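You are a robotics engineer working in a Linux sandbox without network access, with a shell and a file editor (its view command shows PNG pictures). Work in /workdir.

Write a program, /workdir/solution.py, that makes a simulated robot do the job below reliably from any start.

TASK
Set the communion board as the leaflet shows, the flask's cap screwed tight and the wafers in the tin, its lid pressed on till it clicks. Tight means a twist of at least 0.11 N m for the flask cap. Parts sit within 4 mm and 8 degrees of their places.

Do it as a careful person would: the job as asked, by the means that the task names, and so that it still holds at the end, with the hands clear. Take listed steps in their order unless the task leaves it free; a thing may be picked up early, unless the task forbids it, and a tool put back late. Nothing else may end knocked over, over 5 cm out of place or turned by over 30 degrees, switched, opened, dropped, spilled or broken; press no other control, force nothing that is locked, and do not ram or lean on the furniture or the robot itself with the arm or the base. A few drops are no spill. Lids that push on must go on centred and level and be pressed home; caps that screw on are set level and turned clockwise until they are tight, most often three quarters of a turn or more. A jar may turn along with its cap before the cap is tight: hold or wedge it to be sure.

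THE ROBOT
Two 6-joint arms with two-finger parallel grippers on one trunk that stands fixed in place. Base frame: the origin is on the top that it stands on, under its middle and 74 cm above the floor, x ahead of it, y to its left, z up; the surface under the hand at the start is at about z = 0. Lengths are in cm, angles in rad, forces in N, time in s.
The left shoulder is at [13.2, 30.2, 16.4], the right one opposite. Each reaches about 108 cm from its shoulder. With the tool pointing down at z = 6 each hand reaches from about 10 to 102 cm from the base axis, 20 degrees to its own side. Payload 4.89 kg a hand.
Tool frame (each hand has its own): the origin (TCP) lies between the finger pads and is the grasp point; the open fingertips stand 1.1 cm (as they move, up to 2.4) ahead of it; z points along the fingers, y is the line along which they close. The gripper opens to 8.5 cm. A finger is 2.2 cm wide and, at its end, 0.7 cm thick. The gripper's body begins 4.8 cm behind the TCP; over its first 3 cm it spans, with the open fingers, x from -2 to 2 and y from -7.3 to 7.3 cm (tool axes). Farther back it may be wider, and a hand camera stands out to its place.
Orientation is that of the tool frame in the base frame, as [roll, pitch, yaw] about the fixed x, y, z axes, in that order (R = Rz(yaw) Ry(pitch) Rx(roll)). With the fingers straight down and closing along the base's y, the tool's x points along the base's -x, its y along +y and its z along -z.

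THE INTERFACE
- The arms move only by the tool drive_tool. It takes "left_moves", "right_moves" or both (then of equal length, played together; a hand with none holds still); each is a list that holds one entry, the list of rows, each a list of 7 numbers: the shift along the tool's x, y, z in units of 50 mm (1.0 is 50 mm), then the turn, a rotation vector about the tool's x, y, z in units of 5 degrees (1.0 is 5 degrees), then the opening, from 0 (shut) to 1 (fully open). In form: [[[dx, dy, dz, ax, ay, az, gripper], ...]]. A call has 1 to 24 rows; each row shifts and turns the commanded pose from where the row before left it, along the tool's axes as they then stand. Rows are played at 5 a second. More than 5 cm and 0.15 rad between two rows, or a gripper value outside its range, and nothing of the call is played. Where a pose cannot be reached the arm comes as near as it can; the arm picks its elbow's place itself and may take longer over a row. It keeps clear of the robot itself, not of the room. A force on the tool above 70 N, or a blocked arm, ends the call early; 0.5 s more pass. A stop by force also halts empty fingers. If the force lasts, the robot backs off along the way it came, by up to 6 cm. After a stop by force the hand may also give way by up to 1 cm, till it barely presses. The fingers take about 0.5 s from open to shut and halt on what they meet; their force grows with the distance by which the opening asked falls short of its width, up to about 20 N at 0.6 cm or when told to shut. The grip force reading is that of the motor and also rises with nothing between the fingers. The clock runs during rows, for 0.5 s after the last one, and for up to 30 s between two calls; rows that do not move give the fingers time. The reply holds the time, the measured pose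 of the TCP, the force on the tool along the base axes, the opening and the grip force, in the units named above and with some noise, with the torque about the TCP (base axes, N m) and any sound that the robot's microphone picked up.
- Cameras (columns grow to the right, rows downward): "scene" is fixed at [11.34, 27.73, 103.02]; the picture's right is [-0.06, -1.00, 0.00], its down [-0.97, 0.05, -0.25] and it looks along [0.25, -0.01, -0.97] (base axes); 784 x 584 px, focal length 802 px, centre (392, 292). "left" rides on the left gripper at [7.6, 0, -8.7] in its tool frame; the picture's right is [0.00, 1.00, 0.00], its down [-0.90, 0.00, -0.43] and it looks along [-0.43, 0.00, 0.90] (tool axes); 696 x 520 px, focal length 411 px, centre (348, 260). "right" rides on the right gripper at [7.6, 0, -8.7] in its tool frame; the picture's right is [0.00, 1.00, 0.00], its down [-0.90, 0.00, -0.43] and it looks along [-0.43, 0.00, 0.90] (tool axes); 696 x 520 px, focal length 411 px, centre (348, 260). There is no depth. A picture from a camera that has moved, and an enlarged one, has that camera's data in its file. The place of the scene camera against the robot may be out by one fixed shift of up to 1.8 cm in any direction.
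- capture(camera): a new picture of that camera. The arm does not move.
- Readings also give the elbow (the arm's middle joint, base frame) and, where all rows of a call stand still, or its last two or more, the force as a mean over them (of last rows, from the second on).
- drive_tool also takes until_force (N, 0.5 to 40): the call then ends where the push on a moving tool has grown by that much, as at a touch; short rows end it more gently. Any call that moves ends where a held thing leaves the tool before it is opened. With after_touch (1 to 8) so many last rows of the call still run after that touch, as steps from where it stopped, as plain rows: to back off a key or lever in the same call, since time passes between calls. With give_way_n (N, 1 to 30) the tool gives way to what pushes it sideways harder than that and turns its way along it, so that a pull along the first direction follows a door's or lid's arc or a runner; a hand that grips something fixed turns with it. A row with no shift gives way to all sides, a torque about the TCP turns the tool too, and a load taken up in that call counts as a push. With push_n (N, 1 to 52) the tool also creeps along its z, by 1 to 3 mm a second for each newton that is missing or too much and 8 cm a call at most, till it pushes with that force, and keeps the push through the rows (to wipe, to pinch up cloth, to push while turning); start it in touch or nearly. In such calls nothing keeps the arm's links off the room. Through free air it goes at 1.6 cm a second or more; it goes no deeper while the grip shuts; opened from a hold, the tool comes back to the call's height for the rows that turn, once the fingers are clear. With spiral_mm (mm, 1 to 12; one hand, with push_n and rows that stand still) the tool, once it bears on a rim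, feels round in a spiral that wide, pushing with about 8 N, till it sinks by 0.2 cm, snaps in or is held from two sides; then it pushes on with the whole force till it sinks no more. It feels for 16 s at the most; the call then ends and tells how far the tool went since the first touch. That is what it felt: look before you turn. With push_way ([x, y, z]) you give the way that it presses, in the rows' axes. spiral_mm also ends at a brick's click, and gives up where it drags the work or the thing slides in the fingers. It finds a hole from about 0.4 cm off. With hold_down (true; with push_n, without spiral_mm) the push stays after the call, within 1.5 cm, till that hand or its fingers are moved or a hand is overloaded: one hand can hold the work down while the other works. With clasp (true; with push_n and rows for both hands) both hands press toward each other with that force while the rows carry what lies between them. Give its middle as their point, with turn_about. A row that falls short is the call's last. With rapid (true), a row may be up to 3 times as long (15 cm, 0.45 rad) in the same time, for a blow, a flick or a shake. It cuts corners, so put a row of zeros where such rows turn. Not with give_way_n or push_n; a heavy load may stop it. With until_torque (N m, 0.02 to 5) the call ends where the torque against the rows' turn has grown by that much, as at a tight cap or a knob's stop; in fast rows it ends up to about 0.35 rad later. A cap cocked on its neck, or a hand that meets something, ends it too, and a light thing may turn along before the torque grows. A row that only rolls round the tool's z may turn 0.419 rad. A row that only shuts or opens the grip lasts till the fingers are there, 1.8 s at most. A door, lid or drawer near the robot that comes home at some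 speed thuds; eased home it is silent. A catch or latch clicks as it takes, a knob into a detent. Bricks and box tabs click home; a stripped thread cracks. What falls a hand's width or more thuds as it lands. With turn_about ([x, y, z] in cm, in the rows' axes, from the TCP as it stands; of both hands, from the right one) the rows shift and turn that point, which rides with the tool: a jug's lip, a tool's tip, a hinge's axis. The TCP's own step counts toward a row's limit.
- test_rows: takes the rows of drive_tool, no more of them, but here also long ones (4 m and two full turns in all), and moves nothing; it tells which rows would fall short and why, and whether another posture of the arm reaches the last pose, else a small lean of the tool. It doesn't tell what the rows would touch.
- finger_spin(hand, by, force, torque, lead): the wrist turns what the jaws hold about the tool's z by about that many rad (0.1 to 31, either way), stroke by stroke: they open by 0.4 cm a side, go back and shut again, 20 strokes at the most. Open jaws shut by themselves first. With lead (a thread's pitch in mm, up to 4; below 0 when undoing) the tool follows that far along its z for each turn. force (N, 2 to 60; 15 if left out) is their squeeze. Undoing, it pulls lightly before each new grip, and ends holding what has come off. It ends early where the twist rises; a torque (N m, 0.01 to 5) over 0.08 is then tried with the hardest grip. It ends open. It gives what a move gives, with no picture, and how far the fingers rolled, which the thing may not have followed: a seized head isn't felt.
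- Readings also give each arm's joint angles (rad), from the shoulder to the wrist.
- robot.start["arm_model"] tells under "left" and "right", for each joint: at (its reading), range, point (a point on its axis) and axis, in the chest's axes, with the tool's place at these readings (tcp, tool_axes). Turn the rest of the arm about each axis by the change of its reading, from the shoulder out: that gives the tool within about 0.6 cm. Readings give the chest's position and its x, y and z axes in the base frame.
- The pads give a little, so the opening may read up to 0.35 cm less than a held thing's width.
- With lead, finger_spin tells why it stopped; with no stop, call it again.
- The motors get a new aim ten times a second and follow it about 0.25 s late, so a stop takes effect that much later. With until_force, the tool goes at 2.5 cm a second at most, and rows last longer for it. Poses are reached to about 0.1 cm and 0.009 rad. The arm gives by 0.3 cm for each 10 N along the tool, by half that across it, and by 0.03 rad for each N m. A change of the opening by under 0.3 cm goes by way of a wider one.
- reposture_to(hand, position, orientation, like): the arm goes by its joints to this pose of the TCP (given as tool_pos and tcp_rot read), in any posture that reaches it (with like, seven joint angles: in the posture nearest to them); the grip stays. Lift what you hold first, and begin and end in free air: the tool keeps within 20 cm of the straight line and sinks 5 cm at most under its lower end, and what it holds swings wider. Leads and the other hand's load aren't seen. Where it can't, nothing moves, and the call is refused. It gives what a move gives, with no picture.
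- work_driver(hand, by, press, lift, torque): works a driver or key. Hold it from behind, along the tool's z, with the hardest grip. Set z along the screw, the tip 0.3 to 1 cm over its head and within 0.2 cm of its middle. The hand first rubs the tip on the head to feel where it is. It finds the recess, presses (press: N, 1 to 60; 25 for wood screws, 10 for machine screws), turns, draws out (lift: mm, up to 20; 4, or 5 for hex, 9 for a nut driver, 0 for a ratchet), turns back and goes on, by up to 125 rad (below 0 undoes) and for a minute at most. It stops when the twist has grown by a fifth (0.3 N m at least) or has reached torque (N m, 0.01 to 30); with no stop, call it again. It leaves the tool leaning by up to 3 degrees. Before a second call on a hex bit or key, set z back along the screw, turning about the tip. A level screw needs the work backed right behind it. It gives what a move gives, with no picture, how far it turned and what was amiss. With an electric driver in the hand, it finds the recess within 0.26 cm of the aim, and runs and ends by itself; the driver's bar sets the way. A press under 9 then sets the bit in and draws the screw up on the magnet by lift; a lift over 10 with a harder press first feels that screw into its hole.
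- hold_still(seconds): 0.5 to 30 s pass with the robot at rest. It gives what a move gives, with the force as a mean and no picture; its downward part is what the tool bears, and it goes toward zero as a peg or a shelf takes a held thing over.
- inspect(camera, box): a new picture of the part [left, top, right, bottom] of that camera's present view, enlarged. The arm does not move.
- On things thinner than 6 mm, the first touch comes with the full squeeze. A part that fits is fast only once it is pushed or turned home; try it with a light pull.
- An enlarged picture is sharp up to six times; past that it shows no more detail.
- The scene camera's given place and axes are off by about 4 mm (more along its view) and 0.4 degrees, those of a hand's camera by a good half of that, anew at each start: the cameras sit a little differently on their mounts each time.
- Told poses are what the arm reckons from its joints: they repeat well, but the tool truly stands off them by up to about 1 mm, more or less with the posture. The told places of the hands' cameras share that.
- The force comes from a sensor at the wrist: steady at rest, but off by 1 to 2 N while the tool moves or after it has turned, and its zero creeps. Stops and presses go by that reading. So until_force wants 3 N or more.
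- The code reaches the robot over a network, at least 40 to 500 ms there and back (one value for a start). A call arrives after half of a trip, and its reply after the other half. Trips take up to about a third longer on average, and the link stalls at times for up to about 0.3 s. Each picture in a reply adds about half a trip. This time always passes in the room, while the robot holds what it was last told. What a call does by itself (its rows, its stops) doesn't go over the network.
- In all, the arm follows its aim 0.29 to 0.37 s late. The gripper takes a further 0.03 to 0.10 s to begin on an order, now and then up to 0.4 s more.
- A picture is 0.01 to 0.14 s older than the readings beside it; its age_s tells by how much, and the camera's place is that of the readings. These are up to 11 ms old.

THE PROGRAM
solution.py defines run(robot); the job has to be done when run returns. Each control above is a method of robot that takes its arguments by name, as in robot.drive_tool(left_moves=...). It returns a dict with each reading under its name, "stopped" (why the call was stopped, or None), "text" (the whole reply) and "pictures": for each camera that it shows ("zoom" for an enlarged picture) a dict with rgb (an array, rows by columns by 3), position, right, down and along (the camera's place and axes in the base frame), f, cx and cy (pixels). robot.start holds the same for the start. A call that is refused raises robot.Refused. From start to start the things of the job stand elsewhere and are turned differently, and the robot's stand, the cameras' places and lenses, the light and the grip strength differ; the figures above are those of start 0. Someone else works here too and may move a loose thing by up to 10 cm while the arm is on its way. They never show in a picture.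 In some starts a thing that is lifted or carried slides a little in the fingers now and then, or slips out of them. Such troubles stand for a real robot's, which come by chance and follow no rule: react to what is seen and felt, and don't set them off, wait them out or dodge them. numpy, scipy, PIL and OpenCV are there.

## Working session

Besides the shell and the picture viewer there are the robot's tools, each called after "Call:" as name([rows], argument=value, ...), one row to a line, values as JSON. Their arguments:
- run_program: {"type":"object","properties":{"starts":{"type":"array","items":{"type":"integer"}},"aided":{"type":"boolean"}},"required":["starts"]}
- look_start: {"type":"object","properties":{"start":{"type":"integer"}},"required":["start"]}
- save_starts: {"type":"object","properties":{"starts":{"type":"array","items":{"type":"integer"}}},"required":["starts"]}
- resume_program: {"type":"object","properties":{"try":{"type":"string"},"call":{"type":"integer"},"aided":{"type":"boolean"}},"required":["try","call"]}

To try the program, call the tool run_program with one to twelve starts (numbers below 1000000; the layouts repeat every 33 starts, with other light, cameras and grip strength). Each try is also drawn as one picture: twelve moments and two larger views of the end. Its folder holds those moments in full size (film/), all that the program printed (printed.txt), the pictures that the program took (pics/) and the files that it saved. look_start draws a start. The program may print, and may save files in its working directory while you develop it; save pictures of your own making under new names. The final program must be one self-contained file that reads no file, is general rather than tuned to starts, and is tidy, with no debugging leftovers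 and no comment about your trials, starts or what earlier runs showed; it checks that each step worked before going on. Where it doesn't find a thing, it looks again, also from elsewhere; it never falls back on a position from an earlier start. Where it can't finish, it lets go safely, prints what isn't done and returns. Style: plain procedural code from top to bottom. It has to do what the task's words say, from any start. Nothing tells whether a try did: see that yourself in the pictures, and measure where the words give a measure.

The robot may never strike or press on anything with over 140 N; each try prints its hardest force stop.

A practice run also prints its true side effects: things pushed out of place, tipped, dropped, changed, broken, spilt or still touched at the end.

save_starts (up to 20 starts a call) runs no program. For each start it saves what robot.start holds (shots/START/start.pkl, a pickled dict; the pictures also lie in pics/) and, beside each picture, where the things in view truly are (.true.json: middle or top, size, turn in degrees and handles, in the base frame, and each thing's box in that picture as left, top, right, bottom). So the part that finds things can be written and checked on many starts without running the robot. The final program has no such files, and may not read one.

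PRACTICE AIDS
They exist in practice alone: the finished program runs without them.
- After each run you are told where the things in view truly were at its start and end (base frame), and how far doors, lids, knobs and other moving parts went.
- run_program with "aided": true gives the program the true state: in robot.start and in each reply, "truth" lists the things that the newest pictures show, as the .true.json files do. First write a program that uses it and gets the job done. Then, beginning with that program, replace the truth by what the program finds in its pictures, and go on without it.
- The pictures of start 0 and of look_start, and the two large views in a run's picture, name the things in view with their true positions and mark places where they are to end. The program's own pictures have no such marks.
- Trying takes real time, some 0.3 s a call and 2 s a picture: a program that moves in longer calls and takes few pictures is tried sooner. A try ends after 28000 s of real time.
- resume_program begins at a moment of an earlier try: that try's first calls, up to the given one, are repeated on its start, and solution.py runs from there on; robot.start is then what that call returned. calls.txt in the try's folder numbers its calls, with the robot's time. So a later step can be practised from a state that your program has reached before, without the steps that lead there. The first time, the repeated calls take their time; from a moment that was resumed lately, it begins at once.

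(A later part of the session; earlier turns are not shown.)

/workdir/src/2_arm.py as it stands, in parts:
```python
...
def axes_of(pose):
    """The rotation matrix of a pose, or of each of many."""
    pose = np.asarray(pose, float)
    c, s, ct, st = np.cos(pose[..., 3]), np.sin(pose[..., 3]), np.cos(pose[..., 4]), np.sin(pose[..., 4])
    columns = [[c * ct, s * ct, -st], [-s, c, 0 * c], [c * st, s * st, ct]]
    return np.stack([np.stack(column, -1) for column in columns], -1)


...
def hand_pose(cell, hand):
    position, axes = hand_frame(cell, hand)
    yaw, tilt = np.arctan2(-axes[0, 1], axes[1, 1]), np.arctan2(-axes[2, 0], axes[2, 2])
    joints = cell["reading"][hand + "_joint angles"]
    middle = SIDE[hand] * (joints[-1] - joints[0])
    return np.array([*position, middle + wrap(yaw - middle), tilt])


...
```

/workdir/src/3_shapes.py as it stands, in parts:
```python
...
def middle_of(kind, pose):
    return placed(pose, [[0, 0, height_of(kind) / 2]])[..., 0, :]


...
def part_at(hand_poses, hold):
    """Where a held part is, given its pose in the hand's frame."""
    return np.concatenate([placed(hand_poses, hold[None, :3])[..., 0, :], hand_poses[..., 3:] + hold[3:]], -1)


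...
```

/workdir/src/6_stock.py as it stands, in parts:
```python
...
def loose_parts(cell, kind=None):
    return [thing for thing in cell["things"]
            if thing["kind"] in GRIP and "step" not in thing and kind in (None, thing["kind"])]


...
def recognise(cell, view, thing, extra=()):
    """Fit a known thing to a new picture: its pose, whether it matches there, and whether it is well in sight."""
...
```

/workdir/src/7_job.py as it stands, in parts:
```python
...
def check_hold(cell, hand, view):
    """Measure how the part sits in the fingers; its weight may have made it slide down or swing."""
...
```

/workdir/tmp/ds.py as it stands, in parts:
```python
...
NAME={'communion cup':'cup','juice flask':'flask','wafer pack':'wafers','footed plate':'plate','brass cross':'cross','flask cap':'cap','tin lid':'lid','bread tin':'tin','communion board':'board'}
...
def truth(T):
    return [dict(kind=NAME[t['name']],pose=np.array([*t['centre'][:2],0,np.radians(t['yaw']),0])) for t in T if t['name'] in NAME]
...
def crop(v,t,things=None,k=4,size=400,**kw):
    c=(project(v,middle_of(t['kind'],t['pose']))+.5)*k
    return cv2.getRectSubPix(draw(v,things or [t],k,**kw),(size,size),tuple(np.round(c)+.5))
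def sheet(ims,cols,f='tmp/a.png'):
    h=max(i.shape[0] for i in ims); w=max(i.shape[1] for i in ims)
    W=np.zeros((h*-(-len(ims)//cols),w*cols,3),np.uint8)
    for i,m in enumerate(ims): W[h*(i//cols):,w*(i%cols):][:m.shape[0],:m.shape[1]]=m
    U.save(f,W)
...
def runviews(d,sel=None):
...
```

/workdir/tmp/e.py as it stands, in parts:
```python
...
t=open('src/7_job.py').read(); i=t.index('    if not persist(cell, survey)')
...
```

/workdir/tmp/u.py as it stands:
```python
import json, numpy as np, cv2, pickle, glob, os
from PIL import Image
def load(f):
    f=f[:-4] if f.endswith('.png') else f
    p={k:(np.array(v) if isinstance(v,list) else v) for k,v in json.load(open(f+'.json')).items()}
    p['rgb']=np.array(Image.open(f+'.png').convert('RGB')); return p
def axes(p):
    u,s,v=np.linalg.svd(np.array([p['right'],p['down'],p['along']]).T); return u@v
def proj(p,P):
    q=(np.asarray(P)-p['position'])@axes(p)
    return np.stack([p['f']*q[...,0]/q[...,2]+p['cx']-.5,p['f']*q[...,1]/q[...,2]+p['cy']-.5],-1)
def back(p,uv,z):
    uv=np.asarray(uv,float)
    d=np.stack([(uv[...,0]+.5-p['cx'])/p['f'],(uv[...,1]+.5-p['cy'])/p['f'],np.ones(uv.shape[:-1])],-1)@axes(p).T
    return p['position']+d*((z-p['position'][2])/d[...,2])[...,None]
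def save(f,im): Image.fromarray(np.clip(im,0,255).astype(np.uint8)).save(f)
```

```bash
cd /workdir; sed -n "/do_step ('cap'/,/do_step ('tin'/p" runs/016_start2/log.txt | grep -v "until_force': 6" | cut -c1-130; grep -h "push_n': 42" -A1 runs/016*/log.txt | cut -c1-150; grep -h "hold " runs/016*/log.txt | grep -v "\[ *-\?0\. \+-\?0\. \+-\?0\. \+-\?0\. \+-\?0\.\]"
```

```text
[50 94] == do_step ('cap', (-9.2, 3.0), 7.4, 8.6)
[50 94] plan 0.2s cap[15.41 18.96  0.    0.01  0.  ] right cost 1.5 pick [15.41 18.96  2.69  1.32  0.  ] park -0.80 
[56 103]   see cap [-0.01  0.06 -0.   -0.  ] 0.82/2.2 
[66 117]   hold cap [ 0.1   0.   -0.15  0.    0.  ] 0.65 gap 2.69
[66 117]   see board [-0.01 -0.01 -0.01  0.  ] 0.73/0.4 
[67 119]   landing [33.42 25.96 10.8   1.27 -0.  ]
[68 119]     r {'until_force': 4} [33.39, 26.01, 11.07] F [-0.5, 0.1, -0.2] Tz 0.0 g 2.69 stopped in row 8 (right hand): touch; th
[71 125]   see cap [-0.01  0.01 -0.   -0.01] 0.78/2.0 
[79 137]     r {'push_n': 7} [33.48, 26.03, 10.62] F [-0.6, -0.3, 6.9] Tz 0.01 g 2.65   
[80 139]     r {'push_n': 7} [33.56, 26.05, 10.46] F [-3.3, -1.2, 7.9] Tz -0.16 g 2.65   
[88 156]     r {'push_n': 7} [33.54, 26.08, 10.45] F [-0.5, -1.4, 8.1] Tz 0.0 g 2.69   
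[89 158]     r {'push_n': 7} [33.56, 26.14, 10.29] F [-2.1, -1.0, 7.1] Tz -0.19 g 2.69   
[97 175]     r {'push_n': 7} [33.46, 26.06, 10.25] F [-0.5, -0.3, 8.2] Tz 0.0 g 2.69   
[98 177]     r {'push_n': 7} [33.5, 26.06, 10.09] F [-3.2, -0.9, 5.3] Tz -0.19 g 2.69   
[106 194]     r {'push_n': 7} [33.44, 26.12, 10.09] F [-0.3, -1.7, 8.1] Tz 0.0 g 2.65   
[107 196]     r {'push_n': 7} [33.48, 26.11, 9.94] F [-3.7, 0.6, 5.2] Tz -0.12 g 2.65   
[115 213]     r {'push_n': 7} [33.49, 26.1, 10.06] F [-1.1, -1.5, 7.6] Tz -0.02 g 2.69   
[116 215]     r {'push_n': 7} [33.52, 26.11, 10.01] F [-1.9, 1.0, 6.2] Tz -0.15 g 2.69   
[124 230]     r {'until_force': 4} [33.48, 26.08, 11.39] F [-0.2, -0.1, 1.1] Tz 0.0 g 1.01 stopped in row 11 (right hand): touch; 
[125 233]     r {'push_n': 42} [33.73, 26.2, 11.24] F [0.4, -1.9, 41.5] Tz 0.06 g 1.01   
[127 242] twist 0.12
[132 251]     r {'push_n': 7} [33.46, 26.1, 10.05] F [-1.0, -0.4, 8.3] Tz -0.01 g 2.69   
[133 253]     r {'push_n': 7} [33.51, 26.08, 10.01] F [-4.2, 0.4, 7.0] Tz -0.13 g 2.69   
[141 268]     r {'until_force': 4} [33.44, 26.07, 11.39] F [-0.1, -0.1, 0.5] Tz 0.0 g 1.01 stopped in row 10 (right hand): touch; 
[142 271]     r {'push_n': 42} [33.73, 26.27, 11.18] F [1.4, -2.6, 41.2] Tz 0.09 g 1.07   
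[143 276]     r {} [33.41, 26.07, 11.38] F [-0.7, 0.4, -1.5] Tz -0.05 g 0.84 stopped in row 5 (right hand): the held thing left th
[144 280] twist 0.14
[152 293]     r {'push_n': 7} [33.48, 26.03, 10.06] F [-1.1, -0.2, 7.1] Tz 0.0 g 2.69   
[153 295]     r {'push_n': 7} [33.51, 26.11, 10.03] F [-3.4, 1.5, 7.3] Tz -0.12 g 2.69   
[161 310]     r {'until_force': 4} [33.46, 26.08, 11.4] F [-0.4, 0.2, 0.9] Tz 0.01 g 1.01 stopped in row 10 (right hand): touch; t
[162 313]     r {'push_n': 42} [33.75, 26.2, 11.21] F [1.1, -3.9, 39.6] Tz 0.07 g 1.05   
[163 319]     r {} [33.45, 26.1, 11.46] F [-0.3, 0.5, -1.4] Tz -0.04 g 0.84 stopped in row 5 (right hand): the held thing left the
[164 322] twist 0.14
[164 322] !! SETBACK the cap does not come tight
[168 331]   see board [ 0.    0.03 -0.01 -0.  ] 0.82/1.6 
[168 331]   see cap [ 0.01  0.08 -0.   -0.  ] 0.76/1.4 
[168 331] == do_step ('cap', (-9.2, 3.0), 7.4, 8.6)
[171 334]   see cap [ 0.04  0.07 -0.   -0.  ] 0.71/1.2 
[179 346]     r {'push_n': 7} [33.47, 26.05, 10.07] F [-1.5, -0.4, 8.1] Tz -0.02 g 2.69   
[180 348]     r {'push_n': 7} [33.56, 26.13, 9.97] F [-3.4, 2.2, 6.3] Tz -0.12 g 2.6   
[186 363]     r {'push_n': 7} [33.46, 26.12, 10.03] F [-1.0, -1.5, 7.7] Tz 0.0 g 2.69   
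[187 364]     r {'push_n': 7} [33.47, 26.11, 10.0] F [-3.0, 0.0, 6.6] Tz -0.11 g 2.69   
[195 382]     r {'push_n': 7} [33.49, 26.07, 10.04] F [-0.7, -0.7, 7.9] Tz -0.01 g 2.69   
[196 384]     r {'push_n': 7} [33.51, 26.1, 9.94] F [-2.7, 0.9, 5.9] Tz -0.12 g 2.6   
[204 399]     r {'until_force': 4} [33.43, 26.13, 11.39] F [-0.1, -0.1, 1.0] Tz 0.0 g 0.88 stopped in row 10 (right hand): touch; 
[205 402]     r {'push_n': 42} [33.77, 26.36, 11.25] F [1.8, -2.9, 41.3] Tz 0.07 g 1.07   
[206 407]     r {} [33.44, 26.1, 11.46] F [0.0, 0.7, -0.9] Tz -0.06 g 0.88 stopped in row 5 (right hand): the held thing left the 
[207 411] twist 0.13
[212 420]     r {'push_n': 7} [33.43, 26.14, 10.05] F [-1.3, -0.6, 6.6] Tz 0.0 g 2.6   
[213 422]     r {'push_n': 7} [33.46, 26.13, 10.04] F [-4.0, 0.8, 6.8] Tz -0.11 g 2.6   
[221 438]     r {'until_force': 4} [33.51, 26.08, 11.38] F [-0.4, 0.0, 1.3] Tz 0.0 g 0.88 stopped in row 10 (right hand): touch; t
[222 440]     r {'push_n': 42} [33.83, 26.27, 11.24] F [1.3, -3.1, 42.0] Tz 0.1 g 1.05   
[223 446]     r {} [33.52, 26.08, 11.41] F [-0.4, 1.4, -0.8] Tz -0.06 g 0.88 stopped in row 5 (right hand): the held thing left th
[224 449] twist 0.16
[224 449] == do_step ('tin', (8.8, 3.0), 0.8, 2.4)
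[123 238]     r {'push_n': 42} [33.82, 23.62, 11.16] F [1.6, -2.8, 41.7] Tz 0.19 g 1.25   
[124 243]     r {} [33.55, 23.49, 11.45] F [0.2, 0.8, -0.7] Tz 0.04 g 1.01 stopped in row 5 (right hand): the held thing left the tool; the commanded 
--
[155 333]     r {'push_n': 42} [33.24, 23.93, 11.32] F [2.7, -3.4, 42.3] Tz 0.12 g 1.18   
[156 339]     r {} [33.0, 23.76, 11.65] F [1.5, 1.1, 0.7] Tz -0.04 g 0.93 stopped in row 5 (right hand): the held thing left the tool; the commanded p
--
[125 233]     r {'push_n': 42} [33.73, 26.2, 11.24] F [0.4, -1.9, 41.5] Tz 0.06 g 1.01   
[127 242] twist 0.12
--
[142 271]     r {'push_n': 42} [33.73, 26.27, 11.18] F [1.4, -2.6, 41.2] Tz 0.09 g 1.07   
[143 276]     r {} [33.41, 26.07, 11.38] F [-0.7, 0.4, -1.5] Tz -0.05 g 0.84 stopped in row 5 (right hand): the held thing left the tool; the commande
--
[162 313]     r {'push_n': 42} [33.75, 26.2, 11.21] F [1.1, -3.9, 39.6] Tz 0.07 g 1.05   
[163 319]     r {} [33.45, 26.1, 11.46] F [-0.3, 0.5, -1.4] Tz -0.04 g 0.84 stopped in row 5 (right hand): the held thing left the tool; the commanded
--
[205 402]     r {'push_n': 42} [33.77, 26.36, 11.25] F [1.8, -2.9, 41.3] Tz 0.07 g 1.07   
[206 407]     r {} [33.44, 26.1, 11.46] F [0.0, 0.7, -0.9] Tz -0.06 g 0.88 stopped in row 5 (right hand): the held thing left the tool; the commanded 
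--
[222 440]     r {'push_n': 42} [33.83, 26.27, 11.24] F [1.3, -3.1, 42.0] Tz 0.1 g 1.05   
[223 446]     r {} [33.52, 26.08, 11.41] F [-0.4, 1.4, -0.8] Tz -0.06 g 0.88 stopped in row 5 (right hand): the held thing left the tool; the commande
--
[145 279]     l {'push_n': 42} [18.08, 5.61, 11.3] F [-6.3, -0.2, 40.0] Tz 0.19 g 1.01   
[146 285]     l {} [17.98, 5.88, 11.47] F [-0.5, -0.4, 0.2] Tz 0.04 g 0.84 stopped in row 5 (left hand): the held thing left the tool; the commanded p
[51 100]   hold flask [ 0.    0.   -0.05  0.    0.  ] 0.40 gap 3.53
[138 267]   hold tin [ 0.    0.   -0.05  0.    0.  ] 0.62 gap 5.04
[158 300]   hold wafers [ 0.    0.   -0.05  0.    0.  ] 0.69 gap 3.41
[180 340]   hold lid [-0.    0.   -0.15  0.    0.  ] 0.76 gap 5.23
[222 420]   hold plate [-0.    0.   -0.55  0.    0.  ] 0.66 gap 5.69
[236 438]   hold plate [ 0.    0.   -0.05  0.    0.  ] 0.62 gap 5.69
[281 518]   hold cup [-0.   0.   0.1  0.   0. ] 0.55 gap 3.17
[301 553]   hold cup [0.15 0.   0.15 0.   0.  ] 0.65 gap 3.12
[330 601]   hold cup [-0.   0.  -0.2  0.   0. ] 0.78 gap 3.17
[351 638]   hold cup [ 0.    0.   -0.15  0.    0.  ] 0.70 gap 3.17
[361 654]   hold cup [ 0.   0.  -0.1  0.   0. ] 0.68 gap 3.17
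[47 108]   hold flask [0.02 0.   0.07 0.   0.  ] 0.68 gap 3.55
[67 147]   hold cap [ 0.05  0.   -0.09  0.    0.  ] 0.83 gap 2.66
[86 179]   hold cap [ 0.    0.   -0.05  0.    0.  ] 0.67 gap 2.63
[168 362]   hold tin [-0.   0.  -0.1  0.   0. ] 0.68 gap 5.03
[202 434]   hold wafers [ 0.04  0.   -0.14  0.    0.  ] 0.54 gap 3.37
[222 478]   hold lid [ 0.25  0.   -0.25  0.    0.  ] 0.86 gap 5.25
[226 483]   hold lid [ 0.04  0.   -0.04  0.    0.  ] 0.87 gap 5.25
[249 530]   hold lid [ 0.   0.  -0.4  0.   0. ] 0.80 gap 5.25
[309 639]   hold cross [0.  0.  0.1 0.  0. ] 0.77 gap 0.59
[328 674]   hold cup [0.   0.   0.05 0.   0.  ] 0.72 gap 3.15
[348 711]   hold cup [-0.   0.   0.1  0.   0. ] 0.61 gap 3.11
[368 747]   hold cup [ 0.    0.   -0.05  0.    0.  ] 0.61 gap 3.15
[392 795]   hold cup [ 0.    0.   -0.05  0.    0.  ] 0.56 gap 3.15
[45 84]   hold flask [ 0.   0.  -0.1  0.   0. ] 0.44 gap 3.57
[66 117]   hold cap [ 0.1   0.   -0.15  0.    0.  ] 0.65 gap 2.69
[256 506]   hold wafers [ 0.16  0.   -0.24  0.   -0.07] 0.51 gap 3.23
[280 547]   hold lid [ 0.29  0.   -0.41  0.    0.  ] 0.83 gap 5.27
[303 580]   hold lid [ 0.2  0.  -0.3  0.   0. ] 0.72 gap 5.27
[334 629]   hold plate [ 0.03  0.   -0.1   0.    0.  ] 0.66 gap 5.8
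[374 691]   hold cross [-0.   0.   0.1  0.   0. ] 0.72 gap 0.61
[384 704]   hold cross [ 0.    0.   -0.05  0.    0.  ] 0.70 gap 0.61
[406 752]   hold cup [0.  0.  0.1 0.  0. ] 0.69 gap 3.15
[426 784]   hold cup [-0.    0.   -0.05  0.    0.  ] 0.58 gap 3.13
[446 818]   hold cup [ 0.   0.  -0.1  0.   0. ] 0.74 gap 3.13
[466 850]   hold cup [ 0.05 -0.    0.01  0.    0.  ] 0.65 gap 3.15
[51 100]   hold flask [0.01 0.   0.05 0.   0.  ] 0.35 gap 3.59
[161 310]   hold tin [-0.04  0.    0.14  0.    0.  ] 0.53 gap 5.04
[201 370]   hold wafers [0.   0.   0.05 0.   0.  ] 0.40 gap 3.19
[220 403]   hold lid [ 0.1   0.   -0.39  0.    0.  ] 0.74 gap 5.24
[247 444]   hold lid [ 0.1 -0.  -0.3  0.   0. ] 0.77 gap 5.24
[277 494]   hold plate [ 0.    0.   -0.05  0.    0.  ] 0.61 gap 5.76
[290 509]   hold plate [-0.    0.   -0.05  0.    0.  ] 0.64 gap 5.76
[331 575]   hold cross [0.   0.   0.15 0.   0.  ] 0.60 gap 0.61
[396 671]   hold cup [ 0.    0.   -0.15  0.    0.  ] 0.72 gap 3.15
[405 684]   hold cup [0.   0.   0.05 0.   0.  ] 0.60 gap 3.15
[428 741]   hold cup [ 0.56 -0.   -0.43  0.   -0.14] 0.78 gap 3.15
[432 745]   hold cup [-0.07  0.    0.03  0.    0.  ] 0.81 gap 3.15
[442 758]   hold cup [-0.06  0.    0.14  0.    0.  ] 0.81 gap 3.15
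[453 788]   hold cup [ 0.02  0.   -0.05  0.    0.  ] 0.50 gap 3.15
[463 817]   hold cup [ 0.2   0.    0.2   0.   -0.07] 0.22 gap 3.15
[467 821]   hold cup [0.13 0.   0.07 0.   0.  ] 0.25 gap 3.15
```

```bash
cd /workdir && grep -B9 -A1 "SETBACK" runs/016_start3/log.txt | cut -c1-210 | head -75; grep -B5 "no clear way" runs/016_start2/log.txt | cut -c1-200
```

```text
[164 314]   landing [20.24 23.47  4.88 -1.43  0.26]
[165 314]     l {'until_force': 4} [20.31, 23.49, 4.8] F [0.3, 0.8, -0.1] Tz 0.01 g 5.04   
[168 321]   see tin [-0.08 -0.04  0.    0.  ] 0.72/0.9 
[168 321] == do_step ('wafers', (8.8, 3.0), 1.25, 3.8)
[168 321] plan 0.2s wafers[32.75 44.06 -0.   -0.   -0.  ] left cost 3.4 pick [32.75 44.06  4.54  6.02  0.  ] park 0.80 
[171 326]   see lid [-0.03 -0.21 -0.   -0.01] 0.82/1.3 
[171 326]   see wafers [-0.05 -0.13  0.    0.  ] 0.81/2.2 
[173 328]     l {'until_force': 6} [32.66, 43.95, 4.49] F [-0.2, -0.7, 0.3] Tz -0.01 g 5.0   
[180 336]     l {} [28.82, 37.54, 11.34] F [0.3, 0.0, 0.5] Tz -0.05 g 0.0 stopped in row 11 (left hand): the held thing left the tool; the commanded pose is now the measured one  
[180 339] !! SETBACK the left hand was stopped on its way
[185 346]   see board [-0.03 -0.02 -0.03  0.  ] 0.85/1.7 
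--
[298 523]   see plate [-0.08 -0.    0.   -0.  ] 0.86/1.5 
[298 523] == do_step ('cross', (-4.2, 3.0), 0.8, 2.4)
[298 523] plan 0.1s cross[45.29 18.02 -0.    2.8   0.  ] left cost 0.7 pick [45.29 18.02  8.25  5.95  0.  ] park 0.80 
[301 529]   see cup [ 0.04 -0.17 -0.    0.  ] 0.67/1.8 
[301 529]   see cup [-0.06 -0.25 -0.    0.  ] 0.73/2.2 
[301 529]   see cup [-0.06 -0.17 -0.    0.01] 0.70/1.0 
[301 529]   see cross [-0.03 -0.18 -0.   -0.02] 0.73/2.2 
[303 530]     l {'until_force': 6} [45.21, 17.74, 8.3] F [0.1, 0.0, 0.1] Tz 0.01 g 2.17   
[310 540]     l {} [38.49, 14.01, 13.21] F [-0.1, -1.1, -0.1] Tz 0.0 g 0.0 stopped in row 8 (left hand): the held thing left the tool; the commanded pose is now the measured one  
[310 543] !! SETBACK the left hand was stopped on its way
[315 550]   see board [-0.01  0.04 -0.02 -0.  ] 0.84/1.5 
--
[396 671]   see board [ 0.    0.   -0.05 -0.  ] 0.65/0.5 
[399 676]   landing [26.6  16.94  5.53  0.93 -0.  ]
[400 676]     l {'until_force': 4} [26.67, 16.97, 5.98] F [-0.3, 0.9, 0.0] Tz 0.0 g 3.15 stopped in row 12 (left hand): touch; the commanded pose now lies on the row's line, as far along as the tool   
[405 684]   hold cup [0.   0.   0.05 0.   0.  ] 0.60 gap 3.15
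[405 684]   see board [ 0.01 -0.01 -0.01  0.  ] 0.66/0.6 
[408 688]   landing [26.61 16.93  5.47  0.93 -0.  ]
[409 688]     l {'until_force': 4} [26.65, 16.94, 6.41] F [0.1, 1.2, -0.2] Tz 0.01 g 3.15 stopped in row 10 (left hand): touch; the commanded pose now lies on the row's line, as far along as the tool   
[410 690]     l {'push_n': 5, 'spiral_mm': 3} [26.4, 17.62, 5.33] F [0.8, 0.1, 2.5] Tz 0.0 g 3.12   
[413 713]   see cup [-0.37  0.45  0.    0.  ] 0.84/1.5 
[413 713] !! SETBACK the cup does not sit in its place
[416 718]   see board [-0.29  0.38 -0.01  0.02] 0.71/1.1 
--
[442 758]   see board [ 0.01 -0.01  0.02 -0.  ] 0.66/0.5 
[445 762]   landing [27.15 23.39  5.75  0.95  0.4 ]
[446 762]     l {'until_force': 4} [27.11, 23.38, 6.81] F [1.1, -0.2, 1.3] Tz -0.04 g 3.15 stopped in row 9 (left hand): touch; the commanded pose now lies on the row's line, as far along as the tool g  
[447 765]     l {'push_n': 5, 'spiral_mm': 3} [27.21, 23.29, 6.76] F [-0.3, 2.9, 4.5] Tz -0.05 g 3.15   
[453 788]   hold cup [ 0.02  0.   -0.05  0.    0.  ] 0.50 gap 3.15
[453 788]   see board [-0.01 -0.04  0.01  0.  ] 0.59/0.5 
[455 791]   landing [27.14 23.35  5.81  0.95  0.4 ]
[456 791]     l {'until_force': 4} [27.11, 23.36, 6.75] F [0.1, 0.3, -0.3] Tz 0.0 g 3.15 stopped in row 9 (left hand): touch; the commanded pose now lies on the row's line, as far along as the tool g  
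[457 794]     l {'push_n': 5, 'spiral_mm': 3} [27.03, 23.15, 6.61] F [0.6, 1.9, 9.9] Tz -0.05 g 3.15   
[460 814] !! SETBACK the cup does not go into its place
[463 817]   hold cup [ 0.2   0.    0.2   0.   -0.07] 0.22 gap 3.15
--
[476 836]   see lid [ 0.1  -0.04 -0.   -0.01] 0.88/1.7 
[476 836]   see plate [-0.01 -0.06  0.   -0.  ] 0.86/1.5 
[476 836]   see cross [ 0.01 -0.01  0.    0.  ] 0.40/1.3 
[476 836]   see cup [-0.02 -0.08 -0.    0.  ] 0.82/1.1 
[476 836]   see cup [ 0.01 -0.08  0.    0.  ] 0.79/1.2 
[476 836]   see cup [-0.01 -0.05  0.    0.  ] 0.84/1.2 
[476 836] == do_step ('cup', (8.4, -4.2), 0.8, 2.4)
[476 836] plan 0.2s cup[35.99 22.01  0.    0.78  0.  ] left cost 1.5 pick [35.99 22.01  4.6   6.01  0.  ] park 0.80 
[479 840]   see cup [-0.28 -0.14  0.    0.  ] 0.23/2.2 NO
[479 840] !! SETBACK the cup is not where it was
[479 840] == do_step ('cup', (8.4, -4.2), 0.8, 2.4)
--
[482 844] stock 0.4s 2 views missing ['cup']
[486 852]    cand cup 0.00 0.26/5.3(36,22) 0.24/0.8(54,7) 0.21/2.3(54,23) 0.19/0.3(14,32) 0.19/1.7(55,40) 0.17/2.2(54,27)
[486 852] stock 0.5s 3 views missing ['cup']
[490 863]    cand cup 0.00 0.28/0.4(53,2) 0.24/1.6(54,7) 0.21/2.3(54,23) 0.19/6.8(36,22) 0.19/1.7(55,40) 0.17/2.2(54,27)
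[490 863] stock 0.5s 4 views missing ['cup']
[498 882]    cand cup 0.00 0.34/0.7(29,-5) 0.32/0.6(29,-13) 0.28/0.4(53,2) 0.27/0.4(37,72) 0.27/1.3(31,-3) 0.24/1.6(54,7)
[498 882] stock 0.9s 5 views cup[28.83 -5.29  0.   -0.   -0.  ] missing []
[498 882] plan 0.2s cup[28.83 -5.29  0.   -0.   -0.  ] right cost 2.4 pick [28.83 -5.29  4.6   1.57  0.  ] park 2.60 
[501 888]   see cup [-0.23  0.07 -0.    0.  ] 0.21/2.2 NO
[501 888] !! SETBACK the cup is not where it was
[501 888] == do_step ('cup', (8.4, -4.2), 0.8, 2.4)
--
[647 1281] stock 5.5s 18 views missing ['cup']
[650 1290]    cand cup 0.00 0.28/2.4(29,-13) 0.27/4.1(29,-5) 0.27/2.6(54,7) 0.26/2.6(31,-13) 0.25/1.8(31,-15) 0.24/6.1(53,24)
[650 1290] stock 5.5s 18 views missing ['cup']
[321 607] == do_step ('plate', (1.6, 3.0), 0.8, 2.4)
[321 607] plan 0.4s plate[43.19 45.03 -0.   -0.01 -0.  ] right cost 3.0 pick [43.23 44.87  3.7   4.96  0.26] park -0.80 
[324 612]   see plate [ 0.02  0.04 -0.    0.  ] 0.76/2.2 
[326 614]     r {'until_force': 6} [43.21, 44.88, 3.69] F [-0.2, 0.0, -0.2] Tz 0.0 g 7.39   
[331 623]   route right [33.14 15.14  7.36  4.94  0.26] None 0.6s
[331 623] !! SETBACK the right hand has no clear way to [33. 15.  7.]
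```

```bash
cd /workdir && cat > tmp/holds.py <<'EOF'
exec(open('tmp/ds.py').read())
def holds(d):
    V=runviews(d,lambda p:p['by']=='line_up'); out=[]
    for v in V:
        c=v['cell']; h=v['camera']; L=c['load'][h]; hp=hand_pose(c,h); kind=L['kind']
        mid=middle_of(kind,part_at(hp,L['hold']))
        tr=sorted([x for x in v['truth'] or [] if NAME.get(x['name'])==kind],key=lambda x:np.linalg.norm(np.array(x['centre'])-mid))
        b=[x for x in v['truth'] or [] if x['name']=='communion board']
        if not tr or not b: continue
        held={'kind':kind,'pose':part_at(hp,L['hold'])}
        bp=recognise(c,v,c['board'],[held])[0]
        tb=np.array([*b[0]['centre'][:2],0,bp[3],0])
        v['true']=np.array(tr[0]['centre'])+(bp[:3]-tb[:3]); v['tilt']=tr[0]['tilt']; v['run']=d.split('_')[-1]; v['kind']=kind
        for k in ('table','wood'): del v[k]
        out.append(v)
    return out
def err(v,hold):
    hp=hand_pose(v['cell'],v['camera']); p=part_at(hp,hold)
    return ((middle_of(v['kind'],p)-v['true'])@axes_of(hp*[1,1,1,1,0])).round(2),int(round(np.degrees(p[4])))
EOF
cat > tmp/t1.py <<'EOF'
exec(open('tmp/holds.py').read())
np.set_printoptions(precision=2,floatmode='fixed',sign=' ')
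R=[]
for s in range(4):
    for v in holds(f'runs/016_start{s}'):
        c=v['cell']; h=v['camera']; h0=c['load'][h]['hold'].copy()
        try: check_hold(c,h,v)
        except Setback: pass
        R.append((v['kind'],s,v['call'],h[0],*err(v,h0),'->',*err(v,c['load'][h]['hold']),'true tilt',v['tilt']))
for r in sorted(R,key=lambda r:r[:3]): print(*r)
EOF
python3 tmp/t1.py
```

```text
cap 0 71 r [-0.02  0.12  0.01] 0 -> [-0.02  0.12  0.01] 0 true tilt 0
cap 1 67 r [-0.04  0.06 -0.06] 0 -> [-0.04  0.06 -0.16] 0 true tilt 0
cap 1 86 r [-0.04 -0.11  0.00] 0 -> [-0.04 -0.11 -0.05] 0 true tilt 1
cap 2 66 r [ 0.03 -0.06 -0.02] 0 -> [ 0.13 -0.06 -0.17] 0 true tilt 2
cap 3 84 l [ 0.01 -0.10 -0.01] 0 -> [ 0.01 -0.10 -0.01] 0 true tilt 1
cross 0 254 l [ 0.06  0.06 -0.02] 0 -> [ 0.06  0.06 -0.02] 0 true tilt 0
cross 0 262 l [ 0.04  0.12 -0.10] 0 -> [ 0.04  0.12 -0.10] 0 true tilt 0
cross 1 309 r [ 0.00 -0.04  0.00] 0 -> [ 0.00 -0.04  0.10] 0 true tilt 0
cross 2 374 r [-0.08 -0.04  0.08] 0 -> [-0.08 -0.04  0.18] 0 true tilt 0
cross 2 384 r [ 0.00 -0.08  0.23] 0 -> [ 0.00 -0.08  0.18] 0 true tilt 0
cross 3 331 l [-0.11  0.11  0.04] 0 -> [-0.11  0.11  0.19] 0 true tilt 0
cross 3 341 l [-0.10  0.07  0.18] 0 -> [-0.10  0.07  0.18] 0 true tilt 0
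cup 0 281 l [-0.05  0.13 -0.11] 0 -> [-0.05  0.13 -0.01] 0 true tilt 1
cup 0 301 l [-0.15  0.12 -0.11] 0 -> [ 0.00  0.12  0.04] 0 true tilt 2
cup 0 309 l [-0.07  0.11  0.03] 0 -> [-0.07  0.11  0.03] 0 true tilt 2
cup 0 330 l [ 0.21  0.01  0.02] 0 -> [ 0.21  0.01 -0.18] 0 true tilt 0
cup 0 351 l [ 0.20 -0.07  0.01] 0 -> [ 0.20 -0.07 -0.14] 0 true tilt 1
cup 0 361 l [ 0.25 -0.09 -0.08] 0 -> [ 0.25 -0.09 -0.18] 0 true tilt 1
cup 1 328 r [ 0.02  0.05 -0.03] 0 -> [ 0.02  0.05  0.02] 0 true tilt 1
cup 1 348 r [-0.08  0.09 -0.04] 0 -> [-0.08  0.09  0.06] 0 true tilt 1
cup 1 368 r [ 0.08  0.11  0.07] 0 -> [ 0.08  0.11  0.02] 0 true tilt 1
cup 1 392 l [ 0.01  0.05  0.08] 0 -> [ 0.01  0.05  0.03] 0 true tilt 1
cup 2 406 r [-0.07 -0.07  0.02] -1 -> [-0.07 -0.07  0.12] -1 true tilt 1
cup 2 426 r [ 0.14 -0.13  0.03] 0 -> [ 0.14 -0.13 -0.02] 0 true tilt 1
cup 2 446 r [ 0.05 -0.05  0.12] 0 -> [ 0.05 -0.05  0.02] 0 true tilt 1
cup 2 466 r [ 0.03 -0.06  0.07] 0 -> [ 0.08 -0.06  0.07] 0 true tilt 1
cup 3 361 l [ 0.07  0.16 -0.02] 0 -> [ 0.07  0.16 -0.02] 0 true tilt 0
cup 3 378 l [ 0.02  0.08 -0.01] 0 -> [ 0.02  0.08 -0.01] 0 true tilt 0
cup 3 396 l [ 0.24  0.03  0.01] 0 -> [ 0.24  0.03 -0.14] 0 true tilt 1
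cup 3 405 l [ 0.22  0.01 -0.16] 0 -> [ 0.22  0.01 -0.11] 0 true tilt 1
cup 3 428 l [ 0.41  0.12  0.03] 0 -> [ 0.57  0.12 -0.55] -8 true tilt 0
cup 3 432 l [ 0.49  0.06 -0.60] 0 -> [ 0.44  0.06 -0.55] 0 true tilt 7
cup 3 442 l [ 0.50  0.07 -0.68] 0 -> [ 0.50  0.07 -0.53] 0 true tilt 8
cup 3 453 l [ 0.96  0.09 -0.65] 0 -> [ 0.96  0.09 -0.70] 0 true tilt 23
cup 3 463 l [ 1.38  0.07 -1.02] 0 -> [ 1.51  0.07 -0.92] -4 true tilt 38
cup 3 467 l [ 1.43  0.08 -1.07] 0 -> [ 1.58  0.08 -1.07] 0 true tilt 43
flask 0 51 r [ 0.02  0.06  0.07] 0 -> [ 0.02  0.06  0.02] 0 true tilt 0
flask 1 47 r [-0.11  0.04  0.00] 0 -> [-0.06  0.04  0.05] 0 true tilt 1
flask 2 45 r [ 0.01 -0.07  0.05] 0 -> [ 0.01 -0.07 -0.05] 0 true tilt 0
flask 3 51 r [ 0.11 -0.04 -0.04] 0 -> [ 0.11 -0.04  0.01] 0 true tilt 0
lid 0 180 r [ 0.05 -0.03  0.05] 0 -> [ 0.05 -0.03 -0.10] 0 true tilt 0
lid 1 222 l [-0.16 -0.13  0.00] 0 -> [-0.16 -0.13 -0.35] 0 true tilt 0
lid 1 226 l [-0.12 -0.15 -0.37] 0 -> [-0.12 -0.15 -0.42] 0 true tilt 0
lid 1 249 r [ 0.23 -0.01  0.06] 0 -> [ 0.23 -0.01 -0.34] 0 true tilt 0
lid 1 253 r [ 0.25  0.08 -0.37] 0 -> [ 0.25  0.08 -0.37] 0 true tilt 0
lid 2 280 r [-0.08  0.16  0.09] 0 -> [-0.03  0.16 -0.41] 0 true tilt 0
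lid 2 284 r [-0.02  0.17 -0.37] 0 -> [-0.02  0.17 -0.37] 0 true tilt 0
lid 2 303 r [-0.10  0.16  0.09] 0 -> [ 0.10  0.16 -0.21] 0 true tilt 1
lid 2 307 r [ 0.09  0.09 -0.20] 0 -> [ 0.09  0.09 -0.20] 0 true tilt 0
lid 3 220 l [ 0.10  0.28 -0.10] 0 -> [ 0.10  0.28 -0.50] 0 true tilt 1
lid 3 224 l [ 0.07  0.24 -0.55] 0 -> [ 0.07  0.24 -0.55] 0 true tilt 1
lid 3 247 r [-0.00 -0.01  0.00] 0 -> [ 0.10 -0.01 -0.30] 0 true tilt 1
plate 0 222 l [ 0.00 -0.05  0.72] 0 -> [ 0.00 -0.05  0.17] 0 true tilt 0
plate 0 226 l [ 0.01 -0.09  0.14] 0 -> [ 0.01 -0.09  0.14] 0 true tilt 0
plate 0 236 l [-0.07 -0.06  0.13] 0 -> [-0.07 -0.06  0.08] 0 true tilt 0
plate 1 281 r [ 0.05 -0.01 -0.06] 0 -> [ 0.05 -0.01 -0.06] 0 true tilt 1
plate 1 291 r [ 0.02 -0.04 -0.02] 0 -> [ 0.02 -0.04 -0.02] 0 true tilt 1
plate 2 334 r [ 0.05  0.02  0.07] 0 -> [ 0.05  0.02 -0.03] 0 true tilt 0
plate 2 356 r [ 0.04 -0.06  0.10] 0 -> [ 0.04 -0.06  0.10] 0 true tilt 1
plate 3 277 l [ 0.01 -0.11  0.07] 0 -> [ 0.01 -0.11  0.02] 0 true tilt 1
plate 3 281 l [ 0.01 -0.08 -0.08] 0 -> [ 0.01 -0.08 -0.08] 0 true tilt 1
plate 3 290 l [ 0.01 -0.02 -0.02] 0 -> [ 0.01 -0.02 -0.07] 0 true tilt 0
tin 0 138 r [-0.01 -0.06  0.08] 0 -> [-0.01 -0.06  0.03] 0 true tilt 0
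tin 1 168 r [ 0.01 -0.01  0.10] 0 -> [ 0.01 -0.01 -0.00] 0 true tilt 0
tin 2 234 r [-0.07  0.04  0.09] 0 -> [-0.07  0.04  0.09] 0 true tilt 0
tin 3 161 l [-0.00  0.10 -0.04] 0 -> [-0.00  0.10  0.11] 0 true tilt 0
wafers 0 158 r [ 0.04 -0.01 -0.04] 0 -> [ 0.04 -0.01 -0.09] 0 true tilt 1
wafers 1 202 l [-0.03  0.13  0.40] 0 -> [-0.03  0.13  0.25] 0 true tilt 0
wafers 2 256 r [-0.02  0.05  0.16] 0 -> [ 0.08  0.05 -0.03] -4 true tilt 1
wafers 2 260 r [ 0.02  0.02 -0.04] 0 -> [ 0.02  0.02 -0.04] 0 true tilt 4
wafers 3 201 l [-0.10 -0.05 -0.00] 0 -> [-0.10 -0.05  0.05] 0 true tilt 0
```

```bash
cd /workdir && cat > tmp/t1.py <<'EOF'
exec(open('tmp/holds.py').read())
np.set_printoptions(precision=2,floatmode='fixed',sign=' ')
ims=[]
for s,calls in ((0,(281,301,330,351)),(3,(378,396,428))):
    V=runviews(f'runs/016_start{s}',lambda p:p['by'] in('line_up','pick_up') and any(0<=c-p['call']<16 for c in calls))
    for a,b in zip(V,V[1:]):
        if b['call'] not in calls: continue
        c=a['cell']; hp=hand_pose(c,a['camera']); t=min(loose_parts(c,'cup'),key=lambda t:np.linalg.norm(t['pose'][:2]-hp[:2]))
        p=recognise(c,a,t)[0]; tr=min(truth(a['truth']),key=lambda x:np.linalg.norm(x['pose'][:2]-p[:2]))
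        print(s,a['call'],hp,'seen-true',((p-tr['pose'])[:3]@axes_of(hp*[1,1,1,1,0]))[:2],(p-tr['pose'])[:2])
        L=b['cell']['load'][b['camera']]
        ims+=[crop(a,dict(t,pose=p),k=2,size=300,mask=False),crop(b,dict(kind='cup',pose=part_at(hand_pose(b['cell'],b['camera']),L['hold'])),k=2,size=400,mask=False)]
sheet(ims[2::2]+ims[3::2],6)
EOF
python3 tmp/t1.py
```

```text
0 271 [ 40.77  32.34   8.38   2.09   0.00] seen-true [ 0.09 -0.19] [ 0.12  0.17]
0 291 [43.20 15.00  8.38  2.35 -0.00] seen-true [ 0.01 -0.22] [ 0.15  0.16]
0 319 [ 43.25  25.29   8.39   0.27   0.00] seen-true [ 0.17  0.09] [ 0.14  0.13]
0 341 [ 48.55   9.31   8.27   0.03   0.00] seen-true [ 0.15  0.14] [ 0.14  0.15]
3 371 [34.00  6.79  8.35 -0.76  0.00] seen-true [ 0.08 -0.15] [-0.04 -0.17]
3 386 [44.78  9.41  8.31 -0.25 -0.00] seen-true [ 0.00 -0.21] [-0.05 -0.20]
3 419 [ 4.29 24.14  8.56 -2.11  0.26] seen-true [ 0.22  0.08] [-0.05 -0.23]
```

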